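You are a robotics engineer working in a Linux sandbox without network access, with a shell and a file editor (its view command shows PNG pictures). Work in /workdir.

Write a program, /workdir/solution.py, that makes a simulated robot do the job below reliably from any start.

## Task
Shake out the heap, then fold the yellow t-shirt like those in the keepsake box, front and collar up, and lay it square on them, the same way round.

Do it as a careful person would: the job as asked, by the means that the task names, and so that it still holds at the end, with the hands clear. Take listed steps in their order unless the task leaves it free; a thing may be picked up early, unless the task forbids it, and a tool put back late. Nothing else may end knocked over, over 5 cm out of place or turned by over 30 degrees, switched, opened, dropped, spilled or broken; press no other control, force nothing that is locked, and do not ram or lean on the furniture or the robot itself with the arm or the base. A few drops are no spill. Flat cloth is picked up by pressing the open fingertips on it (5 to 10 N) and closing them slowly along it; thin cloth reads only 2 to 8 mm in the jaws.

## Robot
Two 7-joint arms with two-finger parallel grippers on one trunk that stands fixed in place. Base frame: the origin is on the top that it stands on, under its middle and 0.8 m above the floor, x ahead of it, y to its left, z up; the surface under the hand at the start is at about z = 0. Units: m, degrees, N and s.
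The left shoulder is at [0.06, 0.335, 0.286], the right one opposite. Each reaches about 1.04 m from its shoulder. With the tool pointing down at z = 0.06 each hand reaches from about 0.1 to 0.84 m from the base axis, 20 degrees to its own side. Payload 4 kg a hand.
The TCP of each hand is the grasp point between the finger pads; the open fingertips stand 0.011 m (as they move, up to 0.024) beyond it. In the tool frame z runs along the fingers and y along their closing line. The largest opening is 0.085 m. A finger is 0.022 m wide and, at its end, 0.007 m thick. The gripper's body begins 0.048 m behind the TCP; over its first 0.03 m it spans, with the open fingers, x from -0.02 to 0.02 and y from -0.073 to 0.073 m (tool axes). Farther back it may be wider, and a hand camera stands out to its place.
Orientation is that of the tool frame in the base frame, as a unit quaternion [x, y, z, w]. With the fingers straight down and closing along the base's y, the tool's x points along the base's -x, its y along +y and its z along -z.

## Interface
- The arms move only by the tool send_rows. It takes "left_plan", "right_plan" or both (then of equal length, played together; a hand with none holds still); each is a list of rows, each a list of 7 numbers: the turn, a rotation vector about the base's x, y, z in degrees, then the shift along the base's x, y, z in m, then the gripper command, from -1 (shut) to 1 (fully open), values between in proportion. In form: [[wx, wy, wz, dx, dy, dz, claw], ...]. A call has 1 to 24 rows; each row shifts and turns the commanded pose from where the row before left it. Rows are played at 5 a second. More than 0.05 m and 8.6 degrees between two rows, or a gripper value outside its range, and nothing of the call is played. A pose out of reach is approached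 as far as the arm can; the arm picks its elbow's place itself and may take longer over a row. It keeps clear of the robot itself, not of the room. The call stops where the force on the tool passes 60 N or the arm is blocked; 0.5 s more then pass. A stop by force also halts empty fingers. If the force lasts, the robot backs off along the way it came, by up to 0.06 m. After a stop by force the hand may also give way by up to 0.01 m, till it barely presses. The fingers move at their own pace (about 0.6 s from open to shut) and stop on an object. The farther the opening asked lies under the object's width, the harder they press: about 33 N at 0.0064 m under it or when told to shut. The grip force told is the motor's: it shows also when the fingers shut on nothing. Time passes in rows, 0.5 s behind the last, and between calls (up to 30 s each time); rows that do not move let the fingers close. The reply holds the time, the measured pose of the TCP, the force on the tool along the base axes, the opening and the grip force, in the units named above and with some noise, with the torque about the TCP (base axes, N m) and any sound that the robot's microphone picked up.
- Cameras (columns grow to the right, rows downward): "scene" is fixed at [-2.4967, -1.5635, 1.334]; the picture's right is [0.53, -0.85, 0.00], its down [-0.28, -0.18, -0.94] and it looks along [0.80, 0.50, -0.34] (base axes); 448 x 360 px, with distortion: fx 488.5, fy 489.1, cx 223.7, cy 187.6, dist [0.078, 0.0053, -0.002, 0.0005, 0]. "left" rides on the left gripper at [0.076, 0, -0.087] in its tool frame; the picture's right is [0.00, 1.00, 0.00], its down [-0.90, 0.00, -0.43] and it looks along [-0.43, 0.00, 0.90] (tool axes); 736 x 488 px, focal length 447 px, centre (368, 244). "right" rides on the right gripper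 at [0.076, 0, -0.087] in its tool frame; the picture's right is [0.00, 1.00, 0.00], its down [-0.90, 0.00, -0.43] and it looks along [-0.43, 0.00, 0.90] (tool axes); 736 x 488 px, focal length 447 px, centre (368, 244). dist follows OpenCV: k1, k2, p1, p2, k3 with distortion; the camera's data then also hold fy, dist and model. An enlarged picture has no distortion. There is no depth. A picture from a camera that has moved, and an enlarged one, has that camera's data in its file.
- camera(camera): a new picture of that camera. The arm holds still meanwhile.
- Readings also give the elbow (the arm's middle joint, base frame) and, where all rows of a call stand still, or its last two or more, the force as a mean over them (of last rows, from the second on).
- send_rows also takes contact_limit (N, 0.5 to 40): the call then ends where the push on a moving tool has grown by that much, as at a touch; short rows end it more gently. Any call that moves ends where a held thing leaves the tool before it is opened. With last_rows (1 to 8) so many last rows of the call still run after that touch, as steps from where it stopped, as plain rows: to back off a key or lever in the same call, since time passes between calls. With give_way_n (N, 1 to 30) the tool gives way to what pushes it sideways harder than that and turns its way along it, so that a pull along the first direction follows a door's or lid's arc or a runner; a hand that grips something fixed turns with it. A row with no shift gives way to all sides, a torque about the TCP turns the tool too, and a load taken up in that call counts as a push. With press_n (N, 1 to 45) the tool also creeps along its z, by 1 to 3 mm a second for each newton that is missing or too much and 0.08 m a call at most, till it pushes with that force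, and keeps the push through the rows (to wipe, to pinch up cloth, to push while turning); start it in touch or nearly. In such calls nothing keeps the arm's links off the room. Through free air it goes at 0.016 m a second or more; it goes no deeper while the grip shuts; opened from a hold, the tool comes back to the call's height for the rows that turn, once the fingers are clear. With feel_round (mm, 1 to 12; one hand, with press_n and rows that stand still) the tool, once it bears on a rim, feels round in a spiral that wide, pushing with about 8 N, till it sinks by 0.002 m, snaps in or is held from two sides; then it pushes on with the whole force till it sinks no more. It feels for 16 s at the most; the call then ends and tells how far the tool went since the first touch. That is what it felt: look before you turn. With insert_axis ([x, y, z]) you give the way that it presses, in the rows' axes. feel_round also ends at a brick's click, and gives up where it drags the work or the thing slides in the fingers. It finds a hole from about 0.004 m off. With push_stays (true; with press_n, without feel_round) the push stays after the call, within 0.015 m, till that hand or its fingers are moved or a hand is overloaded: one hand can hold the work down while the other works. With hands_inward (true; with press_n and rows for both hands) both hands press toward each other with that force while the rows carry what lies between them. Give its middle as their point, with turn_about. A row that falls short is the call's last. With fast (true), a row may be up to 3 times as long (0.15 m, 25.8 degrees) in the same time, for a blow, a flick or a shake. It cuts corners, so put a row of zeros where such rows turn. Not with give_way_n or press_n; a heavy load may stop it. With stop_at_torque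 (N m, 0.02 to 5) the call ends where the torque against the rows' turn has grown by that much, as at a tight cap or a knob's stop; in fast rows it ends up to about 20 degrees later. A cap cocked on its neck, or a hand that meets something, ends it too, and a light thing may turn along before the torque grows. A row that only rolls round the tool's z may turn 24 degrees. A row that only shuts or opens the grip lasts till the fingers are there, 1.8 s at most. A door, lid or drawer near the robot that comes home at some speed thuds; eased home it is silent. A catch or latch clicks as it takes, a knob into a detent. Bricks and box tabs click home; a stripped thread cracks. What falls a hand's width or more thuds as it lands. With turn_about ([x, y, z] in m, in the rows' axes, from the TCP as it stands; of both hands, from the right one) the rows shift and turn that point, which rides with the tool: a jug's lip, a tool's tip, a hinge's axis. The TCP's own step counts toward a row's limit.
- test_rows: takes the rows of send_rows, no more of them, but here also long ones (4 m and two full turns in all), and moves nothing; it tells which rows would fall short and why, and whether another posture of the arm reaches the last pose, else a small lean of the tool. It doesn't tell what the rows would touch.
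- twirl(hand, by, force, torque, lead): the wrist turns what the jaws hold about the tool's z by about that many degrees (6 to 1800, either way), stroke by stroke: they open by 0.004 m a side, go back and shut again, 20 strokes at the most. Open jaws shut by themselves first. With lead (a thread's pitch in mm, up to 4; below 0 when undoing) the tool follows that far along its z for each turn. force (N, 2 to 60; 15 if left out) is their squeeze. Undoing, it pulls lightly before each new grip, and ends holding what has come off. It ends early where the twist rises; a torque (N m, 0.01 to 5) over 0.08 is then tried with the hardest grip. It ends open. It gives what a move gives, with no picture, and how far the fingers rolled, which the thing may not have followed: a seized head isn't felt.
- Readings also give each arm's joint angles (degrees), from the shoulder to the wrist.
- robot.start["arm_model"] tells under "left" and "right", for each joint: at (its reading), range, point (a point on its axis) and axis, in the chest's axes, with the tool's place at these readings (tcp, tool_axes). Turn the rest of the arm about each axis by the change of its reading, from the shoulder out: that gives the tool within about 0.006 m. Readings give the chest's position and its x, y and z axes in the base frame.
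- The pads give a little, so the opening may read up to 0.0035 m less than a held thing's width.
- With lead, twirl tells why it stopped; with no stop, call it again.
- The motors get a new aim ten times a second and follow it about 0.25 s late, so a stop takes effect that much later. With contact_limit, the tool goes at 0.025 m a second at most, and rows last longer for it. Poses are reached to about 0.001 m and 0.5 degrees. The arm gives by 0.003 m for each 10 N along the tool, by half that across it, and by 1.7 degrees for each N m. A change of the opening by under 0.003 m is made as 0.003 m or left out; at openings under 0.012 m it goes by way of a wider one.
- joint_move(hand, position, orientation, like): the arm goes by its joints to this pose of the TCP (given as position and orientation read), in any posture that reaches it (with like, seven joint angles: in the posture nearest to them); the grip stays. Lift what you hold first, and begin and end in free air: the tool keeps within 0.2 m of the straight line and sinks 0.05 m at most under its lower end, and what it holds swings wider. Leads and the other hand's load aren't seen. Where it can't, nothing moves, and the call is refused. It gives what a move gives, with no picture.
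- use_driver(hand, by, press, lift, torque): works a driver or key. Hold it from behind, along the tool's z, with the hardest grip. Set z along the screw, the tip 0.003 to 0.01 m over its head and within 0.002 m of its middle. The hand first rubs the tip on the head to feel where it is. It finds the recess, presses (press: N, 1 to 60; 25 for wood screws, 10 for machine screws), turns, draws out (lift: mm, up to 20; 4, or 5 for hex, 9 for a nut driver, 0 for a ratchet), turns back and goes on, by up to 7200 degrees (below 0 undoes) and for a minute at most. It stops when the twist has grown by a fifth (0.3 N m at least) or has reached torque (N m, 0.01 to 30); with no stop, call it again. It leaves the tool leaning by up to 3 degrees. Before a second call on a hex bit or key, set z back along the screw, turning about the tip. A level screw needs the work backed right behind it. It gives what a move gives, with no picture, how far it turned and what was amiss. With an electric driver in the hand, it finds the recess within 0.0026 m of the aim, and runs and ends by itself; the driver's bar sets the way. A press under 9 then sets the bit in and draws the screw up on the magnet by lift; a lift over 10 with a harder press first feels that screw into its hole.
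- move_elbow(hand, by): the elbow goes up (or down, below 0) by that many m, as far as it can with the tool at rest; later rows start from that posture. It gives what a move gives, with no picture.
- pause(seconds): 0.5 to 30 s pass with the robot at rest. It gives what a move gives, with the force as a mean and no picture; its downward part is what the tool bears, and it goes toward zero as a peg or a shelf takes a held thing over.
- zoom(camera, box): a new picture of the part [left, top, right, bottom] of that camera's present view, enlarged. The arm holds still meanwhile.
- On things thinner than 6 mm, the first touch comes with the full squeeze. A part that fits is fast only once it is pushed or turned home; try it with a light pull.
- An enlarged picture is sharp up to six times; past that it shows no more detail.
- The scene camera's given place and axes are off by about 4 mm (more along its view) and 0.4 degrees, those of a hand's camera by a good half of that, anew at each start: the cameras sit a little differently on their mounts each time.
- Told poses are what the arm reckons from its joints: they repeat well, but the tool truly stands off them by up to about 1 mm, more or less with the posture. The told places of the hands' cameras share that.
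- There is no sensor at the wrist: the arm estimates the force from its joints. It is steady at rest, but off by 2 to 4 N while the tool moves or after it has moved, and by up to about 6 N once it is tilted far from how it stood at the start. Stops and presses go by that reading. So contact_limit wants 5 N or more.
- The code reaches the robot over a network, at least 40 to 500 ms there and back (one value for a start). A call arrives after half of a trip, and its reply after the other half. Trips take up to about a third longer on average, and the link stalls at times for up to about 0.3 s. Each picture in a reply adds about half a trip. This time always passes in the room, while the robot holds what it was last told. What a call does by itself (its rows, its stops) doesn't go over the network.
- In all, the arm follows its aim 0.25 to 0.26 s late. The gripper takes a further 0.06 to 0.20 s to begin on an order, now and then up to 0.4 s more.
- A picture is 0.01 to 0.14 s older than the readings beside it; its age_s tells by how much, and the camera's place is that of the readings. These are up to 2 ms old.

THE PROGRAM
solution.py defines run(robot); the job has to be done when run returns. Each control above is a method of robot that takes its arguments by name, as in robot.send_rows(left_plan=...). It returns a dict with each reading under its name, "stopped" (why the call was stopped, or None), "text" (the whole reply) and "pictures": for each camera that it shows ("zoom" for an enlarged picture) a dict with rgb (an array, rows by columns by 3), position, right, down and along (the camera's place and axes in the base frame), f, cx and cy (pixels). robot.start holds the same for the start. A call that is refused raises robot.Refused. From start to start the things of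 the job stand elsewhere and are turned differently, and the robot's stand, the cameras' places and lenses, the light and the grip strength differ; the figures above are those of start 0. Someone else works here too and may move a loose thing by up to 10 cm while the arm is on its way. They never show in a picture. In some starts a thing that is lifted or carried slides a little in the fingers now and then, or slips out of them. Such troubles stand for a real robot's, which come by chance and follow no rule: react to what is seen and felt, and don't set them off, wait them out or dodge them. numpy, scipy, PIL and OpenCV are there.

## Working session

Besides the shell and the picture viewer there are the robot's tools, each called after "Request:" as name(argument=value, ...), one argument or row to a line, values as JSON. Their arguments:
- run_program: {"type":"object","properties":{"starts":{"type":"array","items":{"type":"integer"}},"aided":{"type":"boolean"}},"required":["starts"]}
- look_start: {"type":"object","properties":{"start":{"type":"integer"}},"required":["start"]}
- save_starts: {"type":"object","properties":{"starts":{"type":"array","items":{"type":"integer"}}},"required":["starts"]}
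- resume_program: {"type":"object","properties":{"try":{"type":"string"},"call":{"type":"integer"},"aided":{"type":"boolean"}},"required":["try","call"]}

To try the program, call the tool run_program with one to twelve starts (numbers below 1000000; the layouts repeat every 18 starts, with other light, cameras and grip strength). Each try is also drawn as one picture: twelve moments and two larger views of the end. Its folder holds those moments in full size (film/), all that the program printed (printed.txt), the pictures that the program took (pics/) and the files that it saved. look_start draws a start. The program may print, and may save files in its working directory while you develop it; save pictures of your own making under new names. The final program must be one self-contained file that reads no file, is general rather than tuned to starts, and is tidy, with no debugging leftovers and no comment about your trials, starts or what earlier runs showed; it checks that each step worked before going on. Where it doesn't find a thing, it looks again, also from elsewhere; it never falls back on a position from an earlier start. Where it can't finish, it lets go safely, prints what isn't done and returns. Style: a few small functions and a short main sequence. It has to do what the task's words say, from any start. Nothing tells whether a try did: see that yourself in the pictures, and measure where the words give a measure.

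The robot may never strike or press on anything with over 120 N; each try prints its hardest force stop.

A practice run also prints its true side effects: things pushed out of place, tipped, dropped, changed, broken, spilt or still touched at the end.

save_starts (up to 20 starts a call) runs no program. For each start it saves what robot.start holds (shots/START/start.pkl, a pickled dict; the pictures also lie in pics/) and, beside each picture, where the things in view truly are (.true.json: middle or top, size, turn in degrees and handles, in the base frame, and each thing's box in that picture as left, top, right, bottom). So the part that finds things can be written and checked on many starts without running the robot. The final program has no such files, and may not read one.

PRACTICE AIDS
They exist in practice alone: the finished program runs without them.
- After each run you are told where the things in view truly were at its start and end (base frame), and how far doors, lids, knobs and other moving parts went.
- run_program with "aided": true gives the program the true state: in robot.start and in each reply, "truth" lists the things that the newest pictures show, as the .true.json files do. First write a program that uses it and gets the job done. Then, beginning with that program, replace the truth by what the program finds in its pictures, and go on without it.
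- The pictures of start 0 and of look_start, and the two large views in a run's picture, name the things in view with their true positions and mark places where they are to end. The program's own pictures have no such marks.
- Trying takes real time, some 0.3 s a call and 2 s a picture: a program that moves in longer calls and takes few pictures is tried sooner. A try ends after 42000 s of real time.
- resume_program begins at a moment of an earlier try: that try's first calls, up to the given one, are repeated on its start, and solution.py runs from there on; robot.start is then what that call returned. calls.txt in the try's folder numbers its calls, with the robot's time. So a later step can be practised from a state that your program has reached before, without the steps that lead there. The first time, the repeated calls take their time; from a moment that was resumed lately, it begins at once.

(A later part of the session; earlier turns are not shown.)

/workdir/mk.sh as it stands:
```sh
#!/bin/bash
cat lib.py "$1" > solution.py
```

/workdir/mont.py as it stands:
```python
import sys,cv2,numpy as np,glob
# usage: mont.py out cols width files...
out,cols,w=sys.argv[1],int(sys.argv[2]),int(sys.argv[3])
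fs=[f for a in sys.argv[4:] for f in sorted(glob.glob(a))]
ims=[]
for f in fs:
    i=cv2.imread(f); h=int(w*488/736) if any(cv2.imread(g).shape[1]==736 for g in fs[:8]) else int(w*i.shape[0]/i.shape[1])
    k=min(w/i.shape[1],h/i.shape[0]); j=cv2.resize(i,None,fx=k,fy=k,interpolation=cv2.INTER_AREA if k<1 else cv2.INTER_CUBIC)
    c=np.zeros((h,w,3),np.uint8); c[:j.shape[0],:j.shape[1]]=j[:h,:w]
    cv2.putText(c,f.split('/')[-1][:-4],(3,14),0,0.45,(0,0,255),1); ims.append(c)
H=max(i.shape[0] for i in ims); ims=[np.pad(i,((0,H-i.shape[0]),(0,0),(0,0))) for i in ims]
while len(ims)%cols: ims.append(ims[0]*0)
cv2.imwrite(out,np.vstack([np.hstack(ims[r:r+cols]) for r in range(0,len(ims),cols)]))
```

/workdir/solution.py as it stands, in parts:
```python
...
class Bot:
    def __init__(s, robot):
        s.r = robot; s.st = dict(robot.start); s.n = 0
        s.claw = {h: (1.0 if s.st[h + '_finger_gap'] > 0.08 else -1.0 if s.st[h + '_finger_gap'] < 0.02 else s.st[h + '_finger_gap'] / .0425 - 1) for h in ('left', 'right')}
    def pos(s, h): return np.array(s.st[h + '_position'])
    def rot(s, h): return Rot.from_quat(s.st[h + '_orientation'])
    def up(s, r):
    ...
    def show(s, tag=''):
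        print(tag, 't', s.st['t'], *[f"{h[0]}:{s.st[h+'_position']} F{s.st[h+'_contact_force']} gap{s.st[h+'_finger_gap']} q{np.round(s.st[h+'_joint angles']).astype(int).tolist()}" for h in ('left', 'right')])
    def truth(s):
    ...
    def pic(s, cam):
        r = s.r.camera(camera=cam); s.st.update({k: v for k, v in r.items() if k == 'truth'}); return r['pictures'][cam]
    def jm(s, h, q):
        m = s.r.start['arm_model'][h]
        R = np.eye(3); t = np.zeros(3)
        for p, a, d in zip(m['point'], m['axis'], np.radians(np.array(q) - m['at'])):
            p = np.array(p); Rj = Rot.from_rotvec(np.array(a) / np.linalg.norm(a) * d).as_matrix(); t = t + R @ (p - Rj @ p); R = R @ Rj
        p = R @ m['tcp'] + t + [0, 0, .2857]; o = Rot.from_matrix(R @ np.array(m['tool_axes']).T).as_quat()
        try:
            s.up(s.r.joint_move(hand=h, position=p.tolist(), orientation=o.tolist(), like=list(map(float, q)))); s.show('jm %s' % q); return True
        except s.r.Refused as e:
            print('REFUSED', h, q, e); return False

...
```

```bash
cd /workdir; ls -l --time-style=full-iso runs/005*/log.txt runs/005*/film.png | cut -c30-; cut -c1-250 runs/005_start13/log.txt; for s in 15 14; do echo; sed -e 's/F\[[^]]*\] gap[0-9.]* //g' runs/005_start$s/log.txt | cut -c1-220; done
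```

```text
240 1970-01-01 00:00:00.000000000 +0000 runs/005_start13/film.png
098 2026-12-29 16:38:48.666724484 +0000 runs/005_start13/log.txt
356 1970-01-01 00:00:00.000000000 +0000 runs/005_start14/film.png
967 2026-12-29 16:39:24.138724484 +0000 runs/005_start14/log.txt
375 1970-01-01 00:00:00.000000000 +0000 runs/005_start15/film.png
858 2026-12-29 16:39:12.762996595 +0000 runs/005_start15/log.txt
[   0] TRUTH {'centre': [0.124, 0.188, 0.023], 'top_z': 0.06, 'own_corners': [[0.198, 0.241, 0.002], [0.11, 0.268, 0.015], [0.038, 0.247, 0.011], [0.196, 0.109, 0.001]], 'lies_open': 0.24, 'neck': [0.012, 0.177, 0.015]}
[   6] jm [45, 30, 0, 80, 0, 70, 0] t 7.3 l:[0.4427, 0.5605, 0.2907] F[0.1, 0.0, 0.0] gap0.0853 q[-10, 21, 31, 86, -11, 76, -138] r:[0.4171, 0.0285, 0.2333] F[-0.9, -0.5, 0.1] gap0.0853 q[46, 30, 2, 80, -1, 70, 1]
[   6] REFUSED left [30, 20, 0, 100, 0, 60, 0] it found no way there; nothing moved
[   9]  t 10.4 l:[0.3443, 0.4372, 0.2156] F[-0.9, -0.9, 1.1] gap0.0385 q[56, 45, 114, 125, -42, 70, -175] r:[0.323, 0.0656, 0.1798] F[-1.5, 0.4, 0.1] gap0.0385 q[57, 28, 3, 94, -5, 56, -24]
[  10]  t 11.2 l:[0.3415, 0.4335, 0.2119] F[-0.3, 0.6, 0.4] gap0.0385 q[56, 46, 114, 126, -42, 70, -175] r:[0.3036, 0.0731, 0.158] F[-1.8, 0.4, -1.3] gap0.0385 q[56, 29, -2, 97, -2, 52, -30]
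[  11] pressed t 12.4 l:[0.3425, 0.4353, 0.2056] F[0.8, 0.2, 0.9] gap0.0385 q[56, 46, 113, 127, -43, 69, -175] r:[0.3039, 0.073, 0.148] F[-1.2, -1.2, -1.5] gap0.0385 q[56, 30, -2, 98, -2, 50, -29]
[  12] pinched t 13.8 l:[0.342, 0.435, 0.204] F[1.0, 0.3, 1.6] gap0.0 q[56, 46, 113, 127, -43, 68, -175] r:[0.3034, 0.0739, 0.1448] F[0.2, -0.3, -0.5] gap0.0 q[56, 30, -2, 98, -2, 49, -30]
[  14]  t 14.6 l:[0.3403, 0.4305, 0.2029] F[1.1, 0.5, 1.7] gap0.0 q[57, 46, 113, 127, -43, 68, -175] r:[0.2942, 0.0681, 0.145] F[0.1, 0.9, 0.2] gap0.0 q[56, 29, -2, 100, -2, 48, -30]
[  14] TRUTH {'centre': [0.124, 0.188, 0.023], 'top_z': 0.06, 'own_corners': [[0.198, 0.241, 0.002], [0.11, 0.268, 0.015], [0.038, 0.247, 0.011], [0.196, 0.109, 0.001]], 'lies_open': 0.24, 'neck': [0.012, 0.177, 0.015]}
[  19]  t 19.4 l:[0.3406, 0.5302, 0.2031] F[0.6, -0.5, 0.2] gap0.0 q[34, 46, 107, 122, -48, 69, -159] r:[0.2938, -0.0324, 0.1451] F[-1.0, -0.5, 0.3] gap0.0 q[47, 21, -3, 115, -3, 42, -21]
[  20] TRUTH {'centre': [0.124, 0.188, 0.023], 'top_z': 0.06, 'own_corners': [[0.198, 0.241, 0.002], [0.11, 0.268, 0.015], [0.038, 0.247, 0.011], [0.196, 0.109, 0.001]], 'lies_open': 0.24, 'neck': [0.012, 0.177, 0.015]}
[  24]  t 23.5 l:[0.3592, 0.5224, 0.38] F[0.0, 1.1, 1.3] gap0.0 q[36, 43, 124, 95, -39, 98, -167] r:[0.3598, -0.0246, 0.3798] F[-1.2, -0.6, 0.2] gap0.0 q[42, 14, -2, 76, -2, 88, -17]
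[  25] TRUTH {'centre': [0.124, 0.188, 0.023], 'top_z': 0.06, 'own_corners': [[0.198, 0.241, 0.002], [0.11, 0.268, 0.015], [0.038, 0.247, 0.011], [0.196, 0.109, 0.001]], 'lies_open': 0.24, 'neck': [0.012, 0.177, 0.015]}
[  28]  t 27.2 l:[0.2456, 0.5228, 0.1043] F[-0.5, -0.7, -0.4] gap0.0 q[20, 55, 106, 145, -66, 63, -122] r:[0.2397, -0.0245, 0.0999] F[-2.4, 0.4, -0.9] gap0.0 q[55, 24, -2, 123, -3, 31, -28]
[  31]  t 30.4 l:[0.2999, 0.399, 0.2505] F[0.9, 0.8, 0.7] gap0.04 q[56, 60, 137, 127, -40, 92, -161] r:[0.2692, -0.0789, 0.3912] F[-0.2, 1.0, -0.4] gap0.04 q[63, -14, -4, 109, 20, 66, -75]
[  33] TRUTH {'centre': [0.124, 0.188, 0.023], 'top_z': 0.06, 'own_corners': [[0.198, 0.241, 0.002], [0.11, 0.268, 0.015], [0.038, 0.247, 0.011], [0.196, 0.109, 0.001]], 'lies_open': 0.24, 'neck': [0.012, 0.177, 0.015]}

[   6] jm [0, 0, 0, 40, 0, 40, 0] t 7.4 l:[0.5676, 0.3286, 1.0007] q[12, 0, 12, 40, -1, 40, 1] r:[0.3364, -0.5229, 0.3385] q[-21, 4, 15, 97, -1, 80, -144]
[   8] jm [60, 0, 0, 30, 0, 40, 0] t 10.4 l:[0.2826, -0.0586, 1.085] q[41, 0, -19, 30, 1, 40, 0] r:[0.3363, -0.523, 0.3385] q[-21, 4, 15, 97, -1, 80, -144]
[  12] jm [120, 0, 0, 30, 0, 40, 0] t 14.5 l:[-0.1659, -0.0573, 1.0842] q[100, 0, -21, 30, 0, 40, 0] r:[0.3363, -0.5229, 0.3385] q[-21, 4, 15, 97, -1, 80, -144]
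[  14] jm [160, 0, 0, 40, 0, 60, 0] t 17.9 l:[-0.4169, 0.1581, 0.8937] q[142, 1, -18, 39, 1, 60, -1] r:[0.3363, -0.5229, 0.3385] q[-21, 4, 15, 97, -1, 80, -144]
[  17] jm [160, 15, 0, 90, 0, 75, 0] t 21.0 l:[-0.3281, 0.1907, 0.3014] q[156, 15, -5, 90, 2, 75, -2] r:[0.3364, -0.5229, 0.3386] q[-21, 4, 15, 97, -1, 80, -144]
[  23] jm [0, 0, 0, 40, 0, 40, 0] t 29.0 l:[-0.3284, 0.1904, 0.3015] q[156, 15, -5, 90, 2, 75, -2] r:[0.5671, -0.329, 1.0007] q[-5, 0, -5, 40, 0, 40, 0]
[  25] jm [60, 0, 0, 30, 0, 40, 0] t 32.3 l:[-0.3284, 0.1904, 0.3015] q[156, 15, -5, 90, 2, 75, -2] r:[0.2823, 0.0585, 1.084] q[28, 1, -34, 29, 3, 40, -1]
[  29] jm [120, 0, 0, 30, 0, 40, 0] t 37.0 l:[-0.3284, 0.1904, 0.3015] q[156, 15, -5, 90, 2, 75, -2] r:[-0.166, 0.057, 1.084] q[88, 1, -34, 30, 4, 40, -2]
[  32] jm [160, 0, 0, 40, 0, 60, 0] t 40.9 l:[-0.3284, 0.1904, 0.3015] q[156, 15, -5, 90, 2, 75, -2] r:[-0.4168, -0.1581, 0.8931] q[131, 1, -30, 39, 2, 60, -1]
[  34] jm [160, 15, 0, 90, 0, 75, 0] t 43.9 l:[-0.3284, 0.1904, 0.3015] q[156, 15, -5, 90, 2, 75, -2] r:[-0.3276, -0.19, 0.3015] q[157, 15, -4, 90, 1, 75, -1]
[  36] (-0.3, 0.12, 0.15) t 45.6 l:[-0.2992, 0.1199, 0.1494] q[144, 26, -7, 106, 4, 49, 27] r:[-0.3002, -0.1204, 0.1492] q[146, 26, -6, 105, 4, 49, 27]
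[  37] (-0.12, 0.12, 0.1) t 47.5 l:[-0.1209, 0.1203, 0.1002] q[126, 18, -6, 134, 3, 28, 46] r:[-0.1201, -0.1204, 0.1004] q[127, 18, -5, 134, 3, 28, 46]
[  39] (-0.38, 0.12, 0.1) t 49.4 l:[-0.3808, 0.1192, 0.1001] q[151, 38, -4, 94, 4, 48, 23] r:[-0.3811, -0.1198, 0.0993] q[152, 38, -4, 95, 3, 48, 23]
[  41] (-0.25, 0.12, 0.4) t 52.0 l:[-0.2484, 0.1198, 0.4002] q[140, 8, -7, 81, 1, 91, 33] r:[-0.2485, -0.1192, 0.401] q[141, 8, -6, 80, 1, 91, 34]
[  45] [-0.25, 0.0, 0.1] t 57.0 l:[-0.2511, 0.2994, 0.2002] q[155, 10, -22, 118, 5, 52, 1] r:[-0.2505, 0.0002, 0.0989] q[133, 34, 0, 102, 0, 44, 47]
[  47] [-0.15, -0.2, 0.1] t 58.8 l:[-0.251, 0.2993, 0.2001] q[155, 10, -22, 118, 5, 52, 1] r:[-0.1496, -0.2002, 0.1011] q[147, 15, -1, 139, 1, 26, 31]
[  48] [-0.1, -0.2, 0.1] t 60.0 l:[-0.2511, 0.2994, 0.2002] q[155, 10, -22, 118, 5, 52, 1] r:[-0.1003, -0.1996, 0.1006] q[155, 20, 3, 135, 10, 40, 19]
[  49] [-0.25, -0.4, 0.2] t 61.8 l:[-0.2511, 0.2993, 0.2002] q[155, 10, -22, 118, 5, 52, 1] r:[-0.2496, -0.4001, 0.1996] q[162, 26, -39, 104, 11, 72, -25]
[  51] [-0.08, -0.526, 0.12] t 63.8 l:[-0.2511, 0.2993, 0.2002] q[155, 10, -22, 118, 5, 52, 1] r:[-0.0802, -0.526, 0.1198] q[176, 51, -51, 112, 8, 66, -51]
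[  53] [0.05, -0.526, 0.25] t 65.4 l:[-0.2511, 0.2993, 0.2001] q[155, 10, -22, 118, 5, 52, 1] r:[0.0501, -0.5259, 0.2496] q[172, 45, -64, 122, -13, 73, -53]
[  57] [-0.25, 0.0, 0.1] t 70.5 l:[-0.2502, 0.0016, 0.1006] q[126, 34, -11, 102, 9, 44, 39] r:[-0.2505, -0.4006, 0.3004] q[128, 14, -77, 104, 14, 74, -28]
[  58] [-0.25, -0.1, 0.1] t 71.9 l:[-0.2494, -0.1005, 0.0991] q[120, 42, -10, 85, 8, 53, 48] r:[-0.2504, -0.4009, 0.3004] q[128, 14, -77, 104, 14, 74, -28]
[  60] [-0.1, -0.1, 0.1] t 74.1 l:[-0.1003, -0.1004, 0.0993] q[130, 40, 15, 94, 6, 55, 59] r:[-0.2505, -0.4007, 0.3004] q[128, 14, -77, 104, 14, 74, -28]

[   6] jm [0, 0, 0, 40, 0, 40, 0] t 8.0 l:[0.5667, 0.3288, 1.0012] q[10, 0, 10, 40, 0, 40, 0] r:[0.458, -0.5321, 0.2762] q[-1, 22, 37, 88, -14, 74, -140]
[   9] jm [0, 0, -60, 30, 0, 40, 0] t 12.0 l:[0.2728, -0.0522, 1.0847] q[38, -1, -22, 31, 0, 40, -1] r:[0.458, -0.5321, 0.2762] q[-1, 22, 37, 88, -14, 74, -140]
[  13] jm [0, 0, -120, 30, 0, 40, 0] t 17.4 l:[-0.1752, -0.0394, 1.0845] q[33, -1, -86, 30, -2, 40, 0] r:[0.458, -0.5321, 0.2762] q[-1, 22, 37, 88, -14, 74, -140]
[  17] jm [0, 0, -160, 40, 0, 60, 0] t 21.4 l:[-0.4213, 0.1813, 0.8931] q[28, -1, -130, 39, -2, 60, 0] r:[0.4579, -0.5321, 0.2762] q[-1, 22, 37, 88, -14, 74, -140]
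[  19] jm [0, -15, -160, 90, 0, 75, 0] t 24.7 l:[-0.3334, 0.219, 0.3062] q[5, -16, -153, 90, -2, 75, 2] r:[0.458, -0.5321, 0.2762] q[-1, 22, 37, 88, -14, 74, -140]
[  25] jm [0, 0, 0, 40, 0, 40, 0] t 32.7 l:[-0.3338, 0.2191, 0.3064] q[5, -16, -153, 90, -2, 75, 2] r:[0.5668, -0.3291, 1.0011] q[11, 0, 11, 40, 0, 40, 0]
[  28] jm [0, 0, -60, 30, 0, 40, 0] t 36.9 l:[-0.3338, 0.2191, 0.3064] q[5, -16, -153, 90, -2, 75, 2] r:[0.2723, 0.0527, 1.0843] q[39, -1, -22, 31, 1, 40, -1]
[  32] jm [0, 0, -120, 30, 0, 40, 0] t 42.2 l:[-0.3338, 0.2191, 0.3064] q[5, -16, -153, 90, -2, 75, 2] r:[-0.1749, 0.0396, 1.0844] q[28, -1, -91, 30, -1, 40, 0]
[  35] jm [0, 0, -160, 40, 0, 60, 0] t 46.3 l:[-0.3338, 0.2191, 0.3064] q[5, -16, -153, 90, -2, 75, 2] r:[-0.4218, -0.1809, 0.893] q[20, -1, -139, 40, -1, 60, 0]
[  38] jm [0, -15, -160, 90, 0, 75, 0] t 49.5 l:[-0.3338, 0.2191, 0.3064] q[5, -16, -153, 90, -2, 75, 2] r:[-0.3337, -0.2189, 0.3062] q[4, -15, -155, 90, -2, 75, 2]
[  40] (-0.3, 0.12, 0.15) t 52.0 l:[-0.2992, 0.12, 0.1501] q[-15, -27, -154, 105, -15, 51, 48] r:[-0.3008, -0.1196, 0.15] q[-13, -28, -152, 105, -16, 52, 49]
[  42] (-0.12, 0.12, 0.1) t 54.0 l:[-0.1205, 0.1209, 0.1002] q[-29, -20, -148, 134, -21, 31, 76] r:[-0.1191, -0.1208, 0.1009] q[-27, -20, -146, 134, -22, 31, 78]
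[  44] (-0.38, 0.12, 0.1) t 56.2 l:[-0.3813, 0.12, 0.0996] q[-11, -40, -153, 94, -21, 52, 47] r:[-0.3809, -0.12, 0.0993] q[-10, -40, -150, 94, -24, 52, 48]
[  47] (-0.25, 0.12, 0.4) t 59.4 l:[-0.2494, 0.12, 0.3996] q[-10, -10, -145, 80, -6, 92, 44] r:[-0.2499, -0.1202, 0.4] q[-6, -11, -140, 80, -7, 92, 45]
[  52] [-0.25, 0.0, 0.1] t 65.4 l:[-0.2505, 0.2991, 0.1999] q[18, -10, -148, 118, -7, 53, 18] r:[-0.2496, 0.0, 0.1012] q[-29, -37, -148, 101, -25, 49, 72]
[  54] [-0.15, -0.2, 0.1] t 68.0 l:[-0.2505, 0.2991, 0.1999] q[18, -10, -148, 118, -7, 53, 18] r:[-0.1498, -0.2001, 0.1] q[-8, -18, -144, 138, -22, 29, 62]
[  56] [-0.1, -0.2, 0.1] t 70.1 l:[-0.2505, 0.2991, 0.1999] q[18, -10, -148, 118, -7, 53, 18] r:[-0.1001, -0.2008, 0.0995] q[2, -25, -136, 133, -10, 41, 49]
[  58] [-0.25, -0.4, 0.2] t 72.9 l:[-0.2505, 0.2992, 0.1999] q[18, -10, -148, 118, -7, 53, 18] r:[-0.25, -0.399, 0.1998] q[33, -24, -143, 104, -14, 74, 9]
[  59] [-0.08, -0.526, 0.12] t 75.1 l:[-0.2505, 0.299, 0.1999] q[18, -10, -148, 118, -7, 53, 18] r:[-0.08, -0.5256, 0.1209] q[45, -41, -151, 113, -30, 80, 4]
[  61] [0.05, -0.526, 0.25] t 77.1 l:[-0.2505, 0.2991, 0.1999] q[18, -10, -148, 118, -7, 53, 18] r:[0.0495, -0.5263, 0.2499] q[54, -30, -148, 122, -30, 98, -2]
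[  65] [-0.25, 0.0, 0.1] t 82.2 l:[-0.2493, -0.0011, 0.1003] q[-30, -37, -150, 101, -24, 48, 71] r:[-0.249, -0.3998, 0.2998] q[52, -5, -133, 104, -4, 73, -4]
[  66] [-0.25, -0.1, 0.1] t 83.6 l:[-0.2502, -0.0992, 0.0997] q[-40, -44, -151, 85, -23, 57, 75] r:[-0.249, -0.3997, 0.2998] q[52, -5, -133, 104, -4, 73, -4]
[  68] [-0.1, -0.1, 0.1] t 86.0 l:[-0.1004, -0.0989, 0.0994] q[-40, -44, -143, 93, -11, 55, 77] r:[-0.2491, -0.3997, 0.2998] q[52, -5, -133, 104, -4, 73, -4]
```

```bash
cd /workdir
cat > lib.py <<'E'
import numpy as np, pickle, time, cv2
from scipy.spatial.transform import Rotation as Rot

_f = open('log.txt', 'w'); _t0 = time.time()
def print(*a):
    _f.write('[%4.0f] ' % (time.time() - _t0) + ' '.join(map(str, a)) + '\n'); _f.flush()
np.set_printoptions(precision=3, suppress=True, linewidth=200)

def pose(x, y, z, heading=0.0, lean=(0.0, 0.0)):
    return np.array([x, y, z, heading, *lean], float)

def attitude(p):
    return Rot.from_rotvec([p[5], -p[4], 0], degrees=True) * Rot.from_euler('xz', [180, p[3]], degrees=True)

def unit(deg): return np.array([np.cos(np.radians(deg)), np.sin(np.radians(deg))])
def bearing(v): return np.degrees(np.arctan2(v[1], v[0]))
def wrap(a, period=360): return (a + period / 2) % period - period / 2

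def eye_pose(eye, heading, pitch=0.0):
    """camera at eye; pitch 0 looks straight down, pitch>0 looks toward heading"""
    p = pose(0, 0, 0, heading, unit(heading) * (25.5 + pitch))
    p[:3] = np.array(eye) - attitude(p).apply([0.076, 0, -0.087])
    return p

class Bot:
    def __init__(s, robot, ahead):
        s.r = robot; s.st = dict(robot.start); s.ahead = ahead
        s.M = np.array([ahead, ahead, 1.0]); s.Q = Rot.from_euler('z', 0 if ahead > 0 else 180, degrees=True)
        s.name = {k: 'left' if k * ahead > 0 else 'right' for k in (1, -1)}
        s.base = {k: np.array([0.06 * ahead, 0.33 * k]) for k in (1, -1)}
        s.gap = {k: (s.get(k, 'finger_gap') if s.get(k, 'finger_gap') > 0.015 else 0.0) for k in (1, -1)}
    def get(s, k, what): return s.st[s.name[k] + '_' + what]
    def pos(s, k): return s.M * s.get(k, 'position')
    def rot(s, k): return s.Q * Rot.from_quat(s.get(k, 'orientation'))
    def pose(s, k):
        z = s.rot(k).apply([0, 0, 1]); n = np.hypot(z[0], z[1])
        lean = z[:2] / max(n, 1e-9) * np.degrees(np.arctan2(n, -z[2]))
        x = (Rot.from_rotvec([-lean[1], lean[0], 0], degrees=True) * s.rot(k)).apply([1, 0, 0])
        ref = 0
        q = s.get(k, 'joint angles')
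        az = bearing((s.pos(k) - 0.31 * z)[:2] - s.base[k])
        ref = az - q[6] * (1 if s.name[k] == 'left' else -1)
        return pose(*s.pos(k), ref + wrap(bearing(x) - ref), lean)
    def up(s, r):
        s.st.update(r)
        if r.get('stopped'): print('STOPPED', r['stopped'])
        return r
    def show(s, tag=''):
        print(tag, 't', s.st['t'], *[f"{k:+d}:{s.pose(k)[:3]}{s.pose(k)[3:].round().astype(int)} F{s.M*s.get(k,'contact_force')} gap{s.get(k,'finger_gap')} q{np.round(s.get(k,'joint angles')).astype(int).tolist()}".replace('  ',' ') for k in (1, -1)])
    def truth(s):
        T = s.st.get('truth', [])
        for t in T.get('things', []) if isinstance(T, dict) else T:
            if 'yellow' in t['name']:
                t = {k: (s.M * np.array(v) if k in ('centre', 'corners', 'own_corners', 'neck') else v) for k, v in t.items() if k not in ('name', 'box')}
                print('TRUTH', *[f'{k}={np.round(v,3).tolist() if not isinstance(v,str) else v}' for k, v in t.items() if k != 'corners']); return t
    def rows(s, plans, **kw):
        """plans: side -> rows [w3, d3, gap] in the table frame"""
        n = len(next(iter(plans.values())))
        for i in range(0, n, 24):
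            args = {s.name[k] + '_plan': [[*map(float, s.M * x[:3]), *map(float, s.M * x[3:6]), float(np.clip(x[6] / .0425 - 1, -1, 1))] for x in map(np.array, p[i:i + 24])] for k, p in plans.items()}
            r = s.up(s.r.send_rows(**args, **kw))
            if r.get('stopped'): break
        return r
    def path(s, ways, step=.045, turn=7.5, **kw):
        cur = {k: s.pose(k) for k in ways}; plans = {k: [] for k in ways}
        for i in range(len(next(iter(ways.values())))):
            n = 1
            for k in ways:
                d = ways[k][i] - cur[k]
                n = max(n, int(np.ceil(np.linalg.norm(d[:3]) / step)), int(np.ceil((abs(d[3]) + np.linalg.norm(d[4:])) / turn)))
            for k in ways:
                P = np.linspace(cur[k], ways[k][i], n + 1); cur[k] = ways[k][i]
                plans[k] += [[*(attitude(b) * attitude(a).inv()).as_rotvec(degrees=True), *(b - a)[:3], s.gap[k]] for a, b in zip(P, P[1:])]
        return s.rows(plans, **kw)
    def go(s, goal, **kw):
        return s.path({k: [g] for k, g in goal.items()}, **kw)
    def grip(s, gaps, n=1, **kw):
        plans = {k: [[0] * 6 + [v] for v in np.linspace(s.gap[k], g, n + 1)[1:]] for k, g in gaps.items()}
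        s.gap.update(gaps)
        return s.rows(plans, **kw)
    def pinch(s, hands, force=7, n=3):
        s.rows({k: [[0] * 6 + [s.gap[k]]] * 3 for k in hands}, press_n=force); s.show('pressed')
        s.grip({k: 0 for k in hands}, n, press_n=force); s.show('pinched')
    def pic(s, cam, tag=None):
        cam = s.name.get(cam, cam)
        r = s.r.camera(camera=cam); s.st.update({k: v for k, v in r.items() if k == 'truth'}); p = dict(r['pictures'][cam])
        for k in ('position', 'right', 'down', 'along'): p[k] = s.M * p[k]
        return p
    def jm(s, k, q):
        m = s.r.start['arm_model'][s.name[k]]
        R = np.eye(3); t = np.zeros(3)
        for p, a, d in zip(m['point'], m['axis'], np.radians(np.array(q) - m['at'])):
            p = np.array(p); Rj = Rot.from_rotvec(np.array(a) / np.linalg.norm(a) * d).as_matrix(); t = t + R @ (p - Rj @ p); R = R @ Rj
        p = R @ m['tcp'] + t + [0, 0, .2857]; o = Rot.from_matrix(R @ np.array(m['tool_axes']).T).as_quat()
        try:
            s.up(s.r.joint_move(hand=s.name[k], position=p.tolist(), orientation=o.tolist(), like=list(map(float, q)))); return True
        except s.r.Refused as e:
            print('REFUSED', k, q, e); return False
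    def ready(s):
        if s.ahead < 0:
            for k in (1, -1):
                for q in ([0, 0, 0, 40, 0, 40, 0], [0, 0, -90, 30, 0, 40, 0], [0, 0, -160, 40, 0, 60, 0], [0, -15, -160, 90, 0, 75, 0]): s.jm(k, q)
        s.show('start')
        s.go({k: pose(.36, .22 * k, .3, -20 * k) for k in (1, -1)}); s.show('ready')

def layout(robot):
    return 1 if robot.start['left_position'][1] > 0.3 else -1
E
cat > e3.py <<'E'

def shake(b, hands, amp=.06, n=2):
    sh = [[0, 0, 0, 0, 0, amp, 0], [0] * 7, [0, 0, 0, 0, 0, -amp, 0], [0] * 7] * n
    b.rows({k: sh for k in hands}, fast=True)

def survey(b):
    b.gap[1] = b.gap[-1] = .085
    b.go({-1: eye_pose([.27, .05, .52], 90), 1: pose(.36, .45, .25, 0)}); b.show()
    b.pic(-1); b.pic('scene'); b.truth()

def both(b):
    t = b.truth(); c = t['own_corners']; h1, s2 = c[0], c[3]
    b.gap[1] = b.gap[-1] = 0.04
    u = (t['centre'] - s2)[:2]; u /= np.linalg.norm(u)
    pr = pose(*(s2[:2] + .015 * u), .1, 0, (0, 10)); pl = pose(*(h1[:2] + [-.004, .008]), .1, 0, (-12, 12))
    b.go({1: pl, -1: pr}); b.show()
    pl[:3] += [.004, -.005, -.07]; pr[:3] += [0, -.004, -.07]
    b.go({1: pl, -1: pr}); b.show()
    b.pinch([1, -1])
    b.path({1: [pl + [.04, -.03, .12, 0, 0, 0], pose(.36, .14, .38, 0, (0, -25))], -1: [pr + [.04, -.04, .12, 0, 0, 0], pose(.36, -.06, .38, 0, (0, 25))]}, step=.035); b.show(); b.pic('scene'); b.truth()
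    b.rows({k: [[0, 0, 0, 0, .01 * k, 0, 0]] * 10 for k in (1, -1)}, contact_limit=5); b.show(); b.pic('scene'); b.truth()
    y = {k: b.pos(k)[1] - .008 * k for k in (1, -1)}
    b.go({k: pose(.36, y[k], .38, 0, (0, -25 * k)) for k in y})
    shake(b, y); b.show(); b.pic('scene'); b.truth()
    b.path({k: [pose(x, y[k], z, 0, (0, -25 * k)) for x, z in [(.46, .33), (.42, .22), (.18, .04)]] for k in y}, step=.035); b.show()
    b.grip({1: .04, -1: .04})
    b.go({k: b.pose(k) + [0, .03 * k, .1, 0, 0, 0] for k in y})
    survey(b)

def single(b, i):
    t = b.truth(); c = t['own_corners'][i]
    b.gap[-1] = .04
    u = (t['centre'] - c)[:2]; u /= np.linalg.norm(u)
    p = pose(*(c[:2] + .01 * u), .1, 0 if i == 0 else 60)
    b.go({-1: p, 1: pose(.36, .45, .25, 0)}); p[2] = .03
    b.go({-1: p}); b.pinch([-1])
    b.path({-1: [p + [.03, 0, .15, 0, 0, 0], pose(.3, .1, .48, 45, (20, 40))]}, step=.04); b.show()
    shake(b, [-1], .08); b.pic('scene'); b.truth()
    b.go({1: eye_pose([.3, .5, .3], -90, 85)}); b.show(); b.pic(1); b.truth()
    b.go({1: pose(.36, .45, .25, 0)})
    b.path({-1: [pose(.3, .28, .42, 45, (20, 40)), pose(.3, .22, .3, 45, (10, 30)), pose(.3, -.1, .04, 45, (0, 20))]}, step=.04); b.show()
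    b.grip({-1: .04}); b.go({-1: b.pose(-1) + [0, -.03, .1, 0, 0, 0]})
    survey(b)

def run(robot):
    b = Bot(robot, layout(robot)); b.ready(); x = robot.start['left_position']
    if abs(x[1] - .5605) < .001: both(b)
    else: single(b, 0 if abs(x[1] - .6203) < .001 else 3)
E
./mk.sh e3.py
```

```text
(no output)
```

Request:
run_program(
  starts=[13,8,9],
  aided=true,
)

```text
start 13: the program ran to its end; ended at 42 s after 19 calls; force stops 0; side effects: none; picture: runs/006_start13/film.png
truly, at the start (base frame, m): small yellow t-shirt middle [0.124, 0.188, 0.023], its own corners (two of the hem, then the upper outer ends) [[0.198, 0.241, 0.002], [0.11, 0.268, 0.015], [0.038, 0.247, 0.011], [0.196, 0.109, 0.001]], the middle of its top edge [0.012, 0.177, 0.015], 24% lying open; label printer print key middle [0.484, 0.597, 0.029], slid to -0.0 (shut 0.0, open 0.003); rubber stamp middle [0.42, 0.51, 0.039], turned 90.0 degrees; label printer r key middle [0.511, 0.628, 0.029], slid to -0.0 (shut 0.0, open 0.003); label printer z key middle [0.484, 0.65, 0.029], slid to -0.0 (shut 0.0, open 0.003); label printer delete key middle [0.538, 0.597, 0.029], slid to -0.0 (shut 0.0, open 0.003); label printer q key middle [0.511, 0.65, 0.029], slid to -0.0 (shut 0.0, open 0.003); label printer i key middle [0.538, 0.628, 0.029], slid to -0.0 (shut 0.0, open 0.003); label printer y key middle [0.484, 0.673, 0.029], slid to -0.0 (shut 0.0, open 0.003); label printer h key middle [0.538, 0.65, 0.029], slid to -0.0 (shut 0.0, open 0.003); label printer p key middle [0.511, 0.673, 0.029], slid to -0.0 (shut 0.0, open 0.003); label printer x key middle [0.484, 0.695, 0.029], slid to -0.0 (shut 0.0, open 0.003); tape lid middle [0.605, 0.634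, 0.053], turned to -0.0 degrees (shut 0.0, open 105.0); label printer g key middle [0.538, 0.673, 0.029], slid to -0.0 (shut 0.0, open 0.003); label printer o key middle [0.511, 0.695, 0.029], slid to -0.0 (shut 0.0, open 0.003); label printer w key middle [0.484, 0.718, 0.029], slid to -0.0 (shut 0.0, open 0.003)
truly, at the end (base frame, m): small yellow t-shirt middle [0.312, -0.153, 0.024], its own corners (two of the hem, then the upper outer ends) [[0.426, -0.054, 0.011], [0.349, -0.131, 0.001], [0.36, -0.199, 0.001], [0.26, -0.146, 0.05]], the middle of its top edge [0.363, -0.261, 0.002], 26% lying open; rubber stamp middle [0.42, 0.51, 0.039], turned 90.0 degrees; loan card middle [0.28, 0.5, 0.001], turned -180.0 degrees; label printer print key middle [0.484, 0.597, 0.029], slid to -0.0 (shut 0.0, open 0.003); ink pad middle [0.32, 0.63, 0.008], turned -90.0 degrees; label printer delete key middle [0.538, 0.597, 0.029], slid to -0.0 (shut 0.0, open 0.003); label printer r key middle [0.511, 0.628, 0.029], slid to -0.0 (shut 0.0, open 0.003); label printer z key middle [0.484, 0.65, 0.029], slid to -0.0 (shut 0.0, open 0.003); label printer q key middle [0.511, 0.65, 0.029], slid to -0.0 (shut 0.0, open 0.003); label printer i key middle [0.538, 0.628, 0.029], slid to -0.0 (shut 0.0, open 0.003); label printer y key middle [0.484, 0.673, 0.029], slid to -0.0 (shut 0.0, open 0.003); label printer h key middle [0.538, 0.65, 0.029], slid to -0.0 (shut 0.0, open 0.003); label printer p key middle [0.511, 0.673, 0.029], slid to -0.0 (shut 0.0, open 0.003); label printer x key middle [0.484, 0.695, 0.029], slid to -0.0 (shut 0.0, open 0.003); hole punch lever middle [0.688, 0.42, 0.114], turned to -0.0 degrees (shut 0.0, open 48.0); label printer g key middle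 [0.538, 0.673, 0.029], slid to -0.0 (shut 0.0, open 0.003)
truly, parts that move: label printer print key slides from 0 (shut) to 3 (open) mm: -0 at the start, -0 to -0 on the way, -0 at the end; label printer r key slides from 0 (shut) to 3 (open) mm: -0 at the start, -0 to -0 on the way, -0 at the end; label printer z key slides from 0 (shut) to 3 (open) mm: -0 at the start, -0 to -0 on the way, -0 at the end; label printer delete key slides from 0 (shut) to 3 (open) mm: -0 at the start, -0 to -0 on the way, -0 at the end; label printer q key slides from 0 (shut) to 3 (open) mm: -0 at the start, -0 to -0 on the way, -0 at the end; label printer i key slides from 0 (shut) to 3 (open) mm: -0 at the start, -0 to -0 on the way, -0 at the end; label printer y key slides from 0 (shut) to 3 (open) mm: -0 at the start, -0 to -0 on the way, -0 at the end; label printer h key slides from 0 (shut) to 3 (open) mm: -0 at the start, -0 to -0 on the way, -0 at the end

start 8: the program ran to its end; ended at 57 s after 20 calls; force stops 0; side effects: none; picture: runs/006_start8/film.png
truly, at the start (base frame, m): small yellow t-shirt middle [0.123, 0.156, 0.023], its own corners (two of the hem, then the upper outer ends) [[0.211, 0.179, 0.002], [0.138, 0.235, 0.015], [0.063, 0.241, 0.011], [0.163, 0.056, 0.001]], the middle of its top edge [0.014, 0.184, 0.015], 24% lying open; label printer print key middle [0.484, 0.597, 0.029], slid to -0.0 (shut 0.0, open 0.003); label printer z key middle [0.484, 0.65, 0.029], slid to -0.0 (shut 0.0, open 0.003); label printer y key middle [0.484, 0.673, 0.029], slid to -0.0 (shut 0.0, open 0.003); label printer r key middle [0.511, 0.628, 0.029], slid to -0.0 (shut 0.0, open 0.003); label printer q key middle [0.511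, 0.65, 0.029], slid to -0.0 (shut 0.0, open 0.003); label printer x key middle [0.484, 0.695, 0.029], slid to -0.0 (shut 0.0, open 0.003); label printer p key middle [0.511, 0.673, 0.029], slid to -0.0 (shut 0.0, open 0.003); label printer i key middle [0.538, 0.628, 0.029], slid to -0.0 (shut 0.0, open 0.003); label printer o key middle [0.511, 0.695, 0.029], slid to -0.0 (shut 0.0, open 0.003); label printer w key middle [0.484, 0.718, 0.029], slid to -0.0 (shut 0.0, open 0.003); label printer delete key middle [0.538, 0.597, 0.029], slid to -0.0 (shut 0.0, open 0.003); rubber stamp middle [0.42, 0.51, 0.039], turned 90.0 degrees; label printer h key middle [0.538, 0.65, 0.029], slid to -0.0 (shut 0.0, open 0.003); label printer g key middle [0.538, 0.673, 0.029], slid to -0.0 (shut 0.0, open 0.003); label printer n key middle [0.511, 0.718, 0.029], slid to -0.0 (shut 0.0, open 0.003)
truly, at the end (base frame, m): small yellow t-shirt middle [0.287, 0.005, 0.016], its own corners (two of the hem, then the upper outer ends) [[0.264, -0.01, 0.029], [0.165, -0.019, 0.002], [0.271, 0.16, 0.001], [0.32, 0.058, 0.034]], the middle of its top edge [0.264, 0.133, 0.019], 32% lying open; rubber stamp middle [0.42, 0.51, 0.039], turned 90.0 degrees; loan card middle [0.28, 0.5, 0.001], turned -180.0 degrees; label printer print key middle [0.484, 0.597, 0.029], slid to -0.0 (shut 0.0, open 0.003); ink pad middle [0.32, 0.63, 0.008], turned -90.0 degrees; label printer delete key middle [0.538, 0.597, 0.029], slid to -0.0 (shut 0.0, open 0.003); hole punch lever middle [0.688, 0.42, 0.114], turned to -0.0 degrees (shut 0.0, open 48.0); folded blue t-shirt middle [0.079, 0.526, 0.034], turned -89.0 degrees; tape lid middle [0.605, 0.634, 0.053], turned to -0.0 degrees (shut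 0.0, open 105.0); hole punch middle [0.648, 0.42, 0.034], turned -90.0 degrees; folded pink t-shirt middle [0.075, 0.519, 0.014], turned -91.0 degrees; keepsake box middle [0.078, 0.52, 0.012], turned -90.0 degrees; label printer middle [0.557, 0.732, 0.025], turned -90.0 degrees; embossing press lever middle [0.676, 0.16, 0.118], turned to -0.0 degrees (shut 0.0, open 48.0)
truly, parts that move: label printer print key slides from 0 (shut) to 3 (open) mm: -0 at the start, -0 to -0 on the way, -0 at the end; label printer z key slides from 0 (shut) to 3 (open) mm: -0 at the start, -0 to -0 on the way, -0 at the end; label printer y key slides from 0 (shut) to 3 (open) mm: -0 at the start, -0 to -0 on the way, -0 at the end; label printer r key slides from 0 (shut) to 3 (open) mm: -0 at the start, -0 to -0 on the way, -0 at the end; label printer q key slides from 0 (shut) to 3 (open) mm: -0 at the start, -0 to -0 on the way, -0 at the end; label printer x key slides from 0 (shut) to 3 (open) mm: -0 at the start, -0 to -0 on the way, -0 at the end; label printer p key slides from 0 (shut) to 3 (open) mm: -0 at the start, -0 to -0 on the way, -0 at the end; label printer i key slides from 0 (shut) to 3 (open) mm: -0 at the start, -0 to -0 on the way, -0 at the end

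start 9: the program ran to its end; ended at 50 s after 20 calls; force stops 0; side effects: none; picture: runs/006_start9/film.png
truly, at the start (base frame, m): small yellow t-shirt middle [0.079, 0.144, 0.023], its own corners (two of the hem, then the upper outer ends) [[0.162, 0.183, 0.002], [0.08, 0.224, 0.015], [0.006, 0.217, 0.011], [0.136, 0.052, 0.001]], the middle of its top edge [-0.033, 0.153, 0.015], 24% lying open; label printer print key middle [0.434, 0.597, 0.029], slid to -0.0 (shut 0.0, open 0.003); label printer z key middle [0.434, 0.651, 0.029], slid to -0.0 (shut 0.0, open 0.003); label printer r key middle [0.461, 0.628, 0.029], slid to -0.0 (shut 0.0, open 0.003); label printer q key middle [0.461, 0.651, 0.029], slid to -0.0 (shut 0.0, open 0.003); label printer y key middle [0.434, 0.673, 0.029], slid to -0.0 (shut 0.0, open 0.003); label printer p key middle [0.461, 0.673, 0.029], slid to -0.0 (shut 0.0, open 0.003); label printer i key middle [0.488, 0.628, 0.029], slid to -0.0 (shut 0.0, open 0.003); label printer delete key middle [0.488, 0.597, 0.029], slid to -0.0 (shut 0.0, open 0.003); label printer h key middle [0.488, 0.651, 0.029], slid to -0.0 (shut 0.0, open 0.003); label printer x key middle [0.434, 0.696, 0.029], slid to -0.0 (shut 0.0, open 0.003); label printer g key middle [0.488, 0.673, 0.029], slid to -0.0 (shut 0.0, open 0.003); label printer o key middle [0.461, 0.696, 0.029], slid to -0.0 (shut 0.0, open 0.003); tape lid middle [0.555, 0.634, 0.053], turned to -0.0 degrees (shut 0.0, open 105.0); label printer w key middle [0.434, 0.718, 0.029], slid to -0.0 (shut 0.0, open 0.003); label printer f key middle [0.488, 0.696, 0.029], slid to -0.0 (shut 0.0, open 0.003)
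truly, at the end (base frame, m): small yellow t-shirt middle [0.289, -0.005, 0.021], its own corners (two of the hem, then the upper outer ends) [[0.311, 0.098, 0.002], [0.247, 0.091, 0.017], [0.265, 0.05, 0.001], [0.303, -0.096, 0.009]], the middle of its top edge [0.304, 0.061, 0.015], 23% lying open; rubber stamp middle [0.37, 0.51, 0.039], turned 90.0 degrees; label printer print key middle [0.434, 0.597, 0.029], slid to -0.0 (shut 0.0, open 0.003); loan card middle [0.23, 0.5, 0.001], turned -180.0 degrees; label printer delete key middle [0.488, 0.597, 0.029], slid to -0.0 (shut 0.0, open 0.003); hole punch lever middle [0.638, 0.42, 0.114], turned to -0.0 degrees (shut 0.0, open 48.0); ink pad middle [0.27, 0.63, 0.008], turned -90.0 degrees; tape lid middle [0.555, 0.634, 0.053], turned to -0.0 degrees (shut 0.0, open 105.0); hole punch middle [0.597, 0.42, 0.034], turned -90.0 degrees; label printer middle [0.507, 0.733, 0.025], turned -90.0 degrees; folded blue t-shirt middle [0.029, 0.526, 0.034], turned -89.0 degrees; embossing press lever middle [0.626, 0.16, 0.118], turned to -0.0 degrees (shut 0.0, open 48.0); folded pink t-shirt middle [0.024, 0.519, 0.014], turned -91.0 degrees; keepsake box middle [0.028, 0.52, 0.012], turned -90.0 degrees; label printer switch middle [0.554, 0.8, 0.056], turned to 0.0 degrees (shut 0.0, open 24.0); embossing press middle [0.597, 0.16, 0.036], turned -90.0 degrees
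truly, parts that move: label printer print key slides from 0 (shut) to 3 (open) mm: -0 at the start, -0 to -0 on the way, -0 at the end; label printer z key slides from 0 (shut) to 3 (open) mm: -0 at the start, -0 to -0 on the way, -0 at the end; label printer r key slides from 0 (shut) to 3 (open) mm: -0 at the start, -0 to -0 on the way, -0 at the end; label printer q key slides from 0 (shut) to 3 (open) mm: -0 at the start, -0 to -0 on the way, -0 at the end; label printer y key slides from 0 (shut) to 3 (open) mm: -0 at the start, -0 to -0 on the way, -0 at the end; label printer p key slides from 0 (shut) to 3 (open) mm: -0 at the start, -0 to -0 on the way, -0 at the end; label printer i key slides from 0 (shut) to 3 (open) mm: -0 at the start, -0 to -0 on the way, -0 at the end; label printer delete key slides from 0 (shut) to 3 (open) mm: -0 at the start, -0 to -0 on the way, -0 at the end
```

```bash
cd /workdir; cut -c1-260 runs/006_start13/log.txt; echo; grep -v TRUTH runs/006_start8/log.txt | cut -c1-20,95-200; python3 mont.py my/a.png 4 400 'runs/006_start13/pics/0[0-9][1-9]*.png' 'runs/006_start8/pics/0[0-9][1-9]*.png' 'runs/006_start9/pics/0[0-9][1-9]*.png'
```

```text
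[   0] start t 0.0 +1:[0.443 0.56 0.291][180  0  0] F[ 0. -0.1 0. ] gap0.0853 q[-10, 21, 31, 86, -11, 76, -138] -1:[0.37 0.067 0.299][180  0  0] F[-0.1 -0.2 0.1] gap0.0853 q[52, 27, 1, 72, 0, 81, 129]
[   5] ready t 6.7 +1:[0.359 0.22 0.298][-20  0  0] F[1. 1.7 1.1] gap0.0853 q[12, 3, -8, 105, 1, 72, -1] -1:[ 0.359 -0.22  0.302][20 0 0] F[-0.7 0.7 -2.3] gap0.0853 q[46, 2, 27, 106, -1, 72, 1]
[   5] TRUTH centre=[0.124, 0.188, 0.023] top_z=0.06 own_corners=[[0.198, 0.241, 0.002], [0.11, 0.268, 0.015], [0.038, 0.247, 0.011], [0.196, 0.109, 0.001]] lies_open=0.24 neck=[0.012, 0.177, 0.015]
[   8]  t 9.5 +1:[0.193 0.251 0.1 ][ 0 -12 12] F[-0.9 3.8 0.6] gap0.0405 q[26, 18, -12, 140, 9, 39, -46] -1:[0.185 0.12 0.098][ 0 0 10] F[-0.5 -4.  0.1] gap0.0405 q[82, 31, 13, 110, -20, 31, -54]
[  20]  t 10.5 +1:[0.197 0.245 0.031][ 0 -12 12] F[-2.9 5.4 5.3] gap0.0405 q[31, 33, -6, 143, 15, 22, -52] -1:[0.188 0.115 0.031][ 0 0 10] F[ 0.9 -3.8 1.1] gap0.0405 q[76, 39, 7, 114, -24, 19, -49]
[  48] pressed t 11.7 +1:[0.196 0.245 0.029][ 0 -12 12] F[-1.7 6.5 6.6] gap0.0408 q[31, 33, -6, 143, 15, 21, -52] -1:[0.187 0.115 0.029][ 0 0 11] F[-1. -6.6 4.5] gap0.0405 q[76, 39, 6, 114, -24, 18, -49]
[ 222] pinched t 20.3 +1:[0.198 0.242 0.027][ 0 -12 12] F[ 0.8 -1.  7.5] gap0.0027 q[32, 34, -6, 143, 15, 20, -53] -1:[0.188 0.121 0.028][ 0 0 10] F[-0.5 2.2 7.6] gap0.0073 q[77, 40, 7, 113, -24, 20, -49]
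[ 298] STOPPED stopped in row 13 (left hand): the held thing left the tool; the commanded pose is now the measured one
[ 298]  t 23.6 +1:[0.36 0.141 0.379][ 0  0 -25] F[1.3 3.1 1.5] gap0.0 q[8, 0, -3, 99, -25, 78, -6] -1:[ 0.36 -0.065 0.376][ 0 0 24] F[ 0.2 1. -1.7] gap0.0035 q[47, 2, 24, 97, -24, 73, -18]
[ 301] TRUTH centre=[0.34, -0.052, 0.257] top_z=0.371 own_corners=[[0.376, 0.017, 0.149], [0.294, -0.023, 0.185], [0.297, -0.1, 0.152], [0.369, -0.055, 0.343]] lies_open=0.14 neck=[0.356, -0.127, 0.179]
[ 391]  t 28.3 +1:[0.359 0.241 0.379][ 0  0 -25] F[0.6 0.9 1.1] gap0.0 q[-2, -1, 6, 100, -24, 86, 11] -1:[ 0.36 -0.165 0.376][ 0 0 24] F[ 1.3 -0.2 -0.3] gap0.0035 q[38, -2, 30, 101, -23, 78, -4]
[ 392] TRUTH centre=[0.344, -0.156, 0.256] top_z=0.37 own_corners=[[0.389, -0.103, 0.145], [0.309, -0.127, 0.181], [0.303, -0.2, 0.151], [0.369, -0.156, 0.343]] lies_open=0.14 neck=[0.356, -0.238, 0.184]
[ 455]  t 31.5 +1:[0.361 0.234 0.38 ][ 0  0 -25] F[ 2.9 -0.3 0.8] gap0.0 q[-1, -1, 6, 100, -25, 85, 9] -1:[ 0.36 -0.157 0.38 ][ 0 0 25] F[ 0.3 0.3 -3.4] gap0.0035 q[36, -2, 28, 100, -24, 79, -5]
[ 458] TRUTH centre=[0.344, -0.15, 0.261] top_z=0.375 own_corners=[[0.388, -0.103, 0.149], [0.308, -0.123, 0.185], [0.303, -0.199, 0.157], [0.369, -0.148, 0.348]] lies_open=0.14 neck=[0.36, -0.232, 0.19]
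[ 539]  t 35.4 +1:[0.275 0.233 0.111][ 0  0 -25] F[2.2 1.8 1.3] gap0.0 q[-19, 17, -12, 145, -46, 30, 50] -1:[ 0.276 -0.156 0.112][ 0 0 25] F[-0.2 1. -1.9] gap0.0035 q[18, 16, 9, 145, -64, 30, 50]
[ 586]  t 41.4 +1:[0.36 0.45 0.251][0 0 0] F[ 0.2 1.2 -0.1] gap0.0853 q[-23, 6, -1, 111, 0, 63, 22] -1:[0.27 0.019 0.408][90 0 25] F[-0.3 0.3 0.5] gap0.0853 q[40, -2, -5, 95, -19, 69, 49]
[ 588] TRUTH centre=[0.312, -0.153, 0.024] top_z=0.094 own_corners=[[0.426, -0.054, 0.011], [0.349, -0.131, 0.001], [0.36, -0.199, 0.001], [0.26, -0.146, 0.05]] lies_open=0.26 neck=[0.363, -0.261, 0.002]

[   0] start t 0.0 +86, -6, 71, -136] -1:[0.373 0.053 0.34 ][180  0  0] F[0.4 0.1 0.3] gap0.0851 q[53, 25, 4, 68, -2, 87, 131]
[   6] ready t 6.9 +05, 2, 72, -2] -1:[ 0.359 -0.22  0.299][20 0 0] F[1.4 2.7 0.3] gap0.0851 q[46, 2, 28, 106, -1, 72, 2]
[  43] pressed t 13.1, 0, 63, 22] -1:[0.202 0.177 0.029][0 0 0] F[ 0.9 -0.7 5.1] gap0.04 q[84, 48, 16, 89, -17, 45, -61]
[ 155] pinched t 19. 0, 63, 22] -1:[0.202 0.179 0.03 ][0 0 0] F[1. 1.1 6.9] gap0.0053 q[84, 48, 16, 89, -17, 45, -61]
[ 216]  t 24.5 +1:[0, 22] -1:[0.298 0.098 0.475][45 20 40] F[ 0.  0.4 -2.6] gap0.0044 q[76, -6, 15, 98, 0, 44, -16]
[ 360]  t 35.1 +1:[0106, -30, 100, 149] -1:[0.298 0.098 0.474][45 20 40] F[ 0.  2.7 -1.2] gap0.0044 q[76, -6, 15, 98, 0, 44, -
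[ 555]  t 47.1 +1:[062, 20] -1:[ 0.299 -0.101 0.041][45 0 20] F[-0.2 2.9 0.8] gap0.0048 q[3, 37, -32, 139, -39, -1, 56]
[ 691]  t 56.4 +1:[02, 20] -1:[0.268 0.018 0.409][90 0 25] F[-0.4 1.2 -1.6] gap0.0851 q[19, -1, -25, 95, -20, 69, 50]
```

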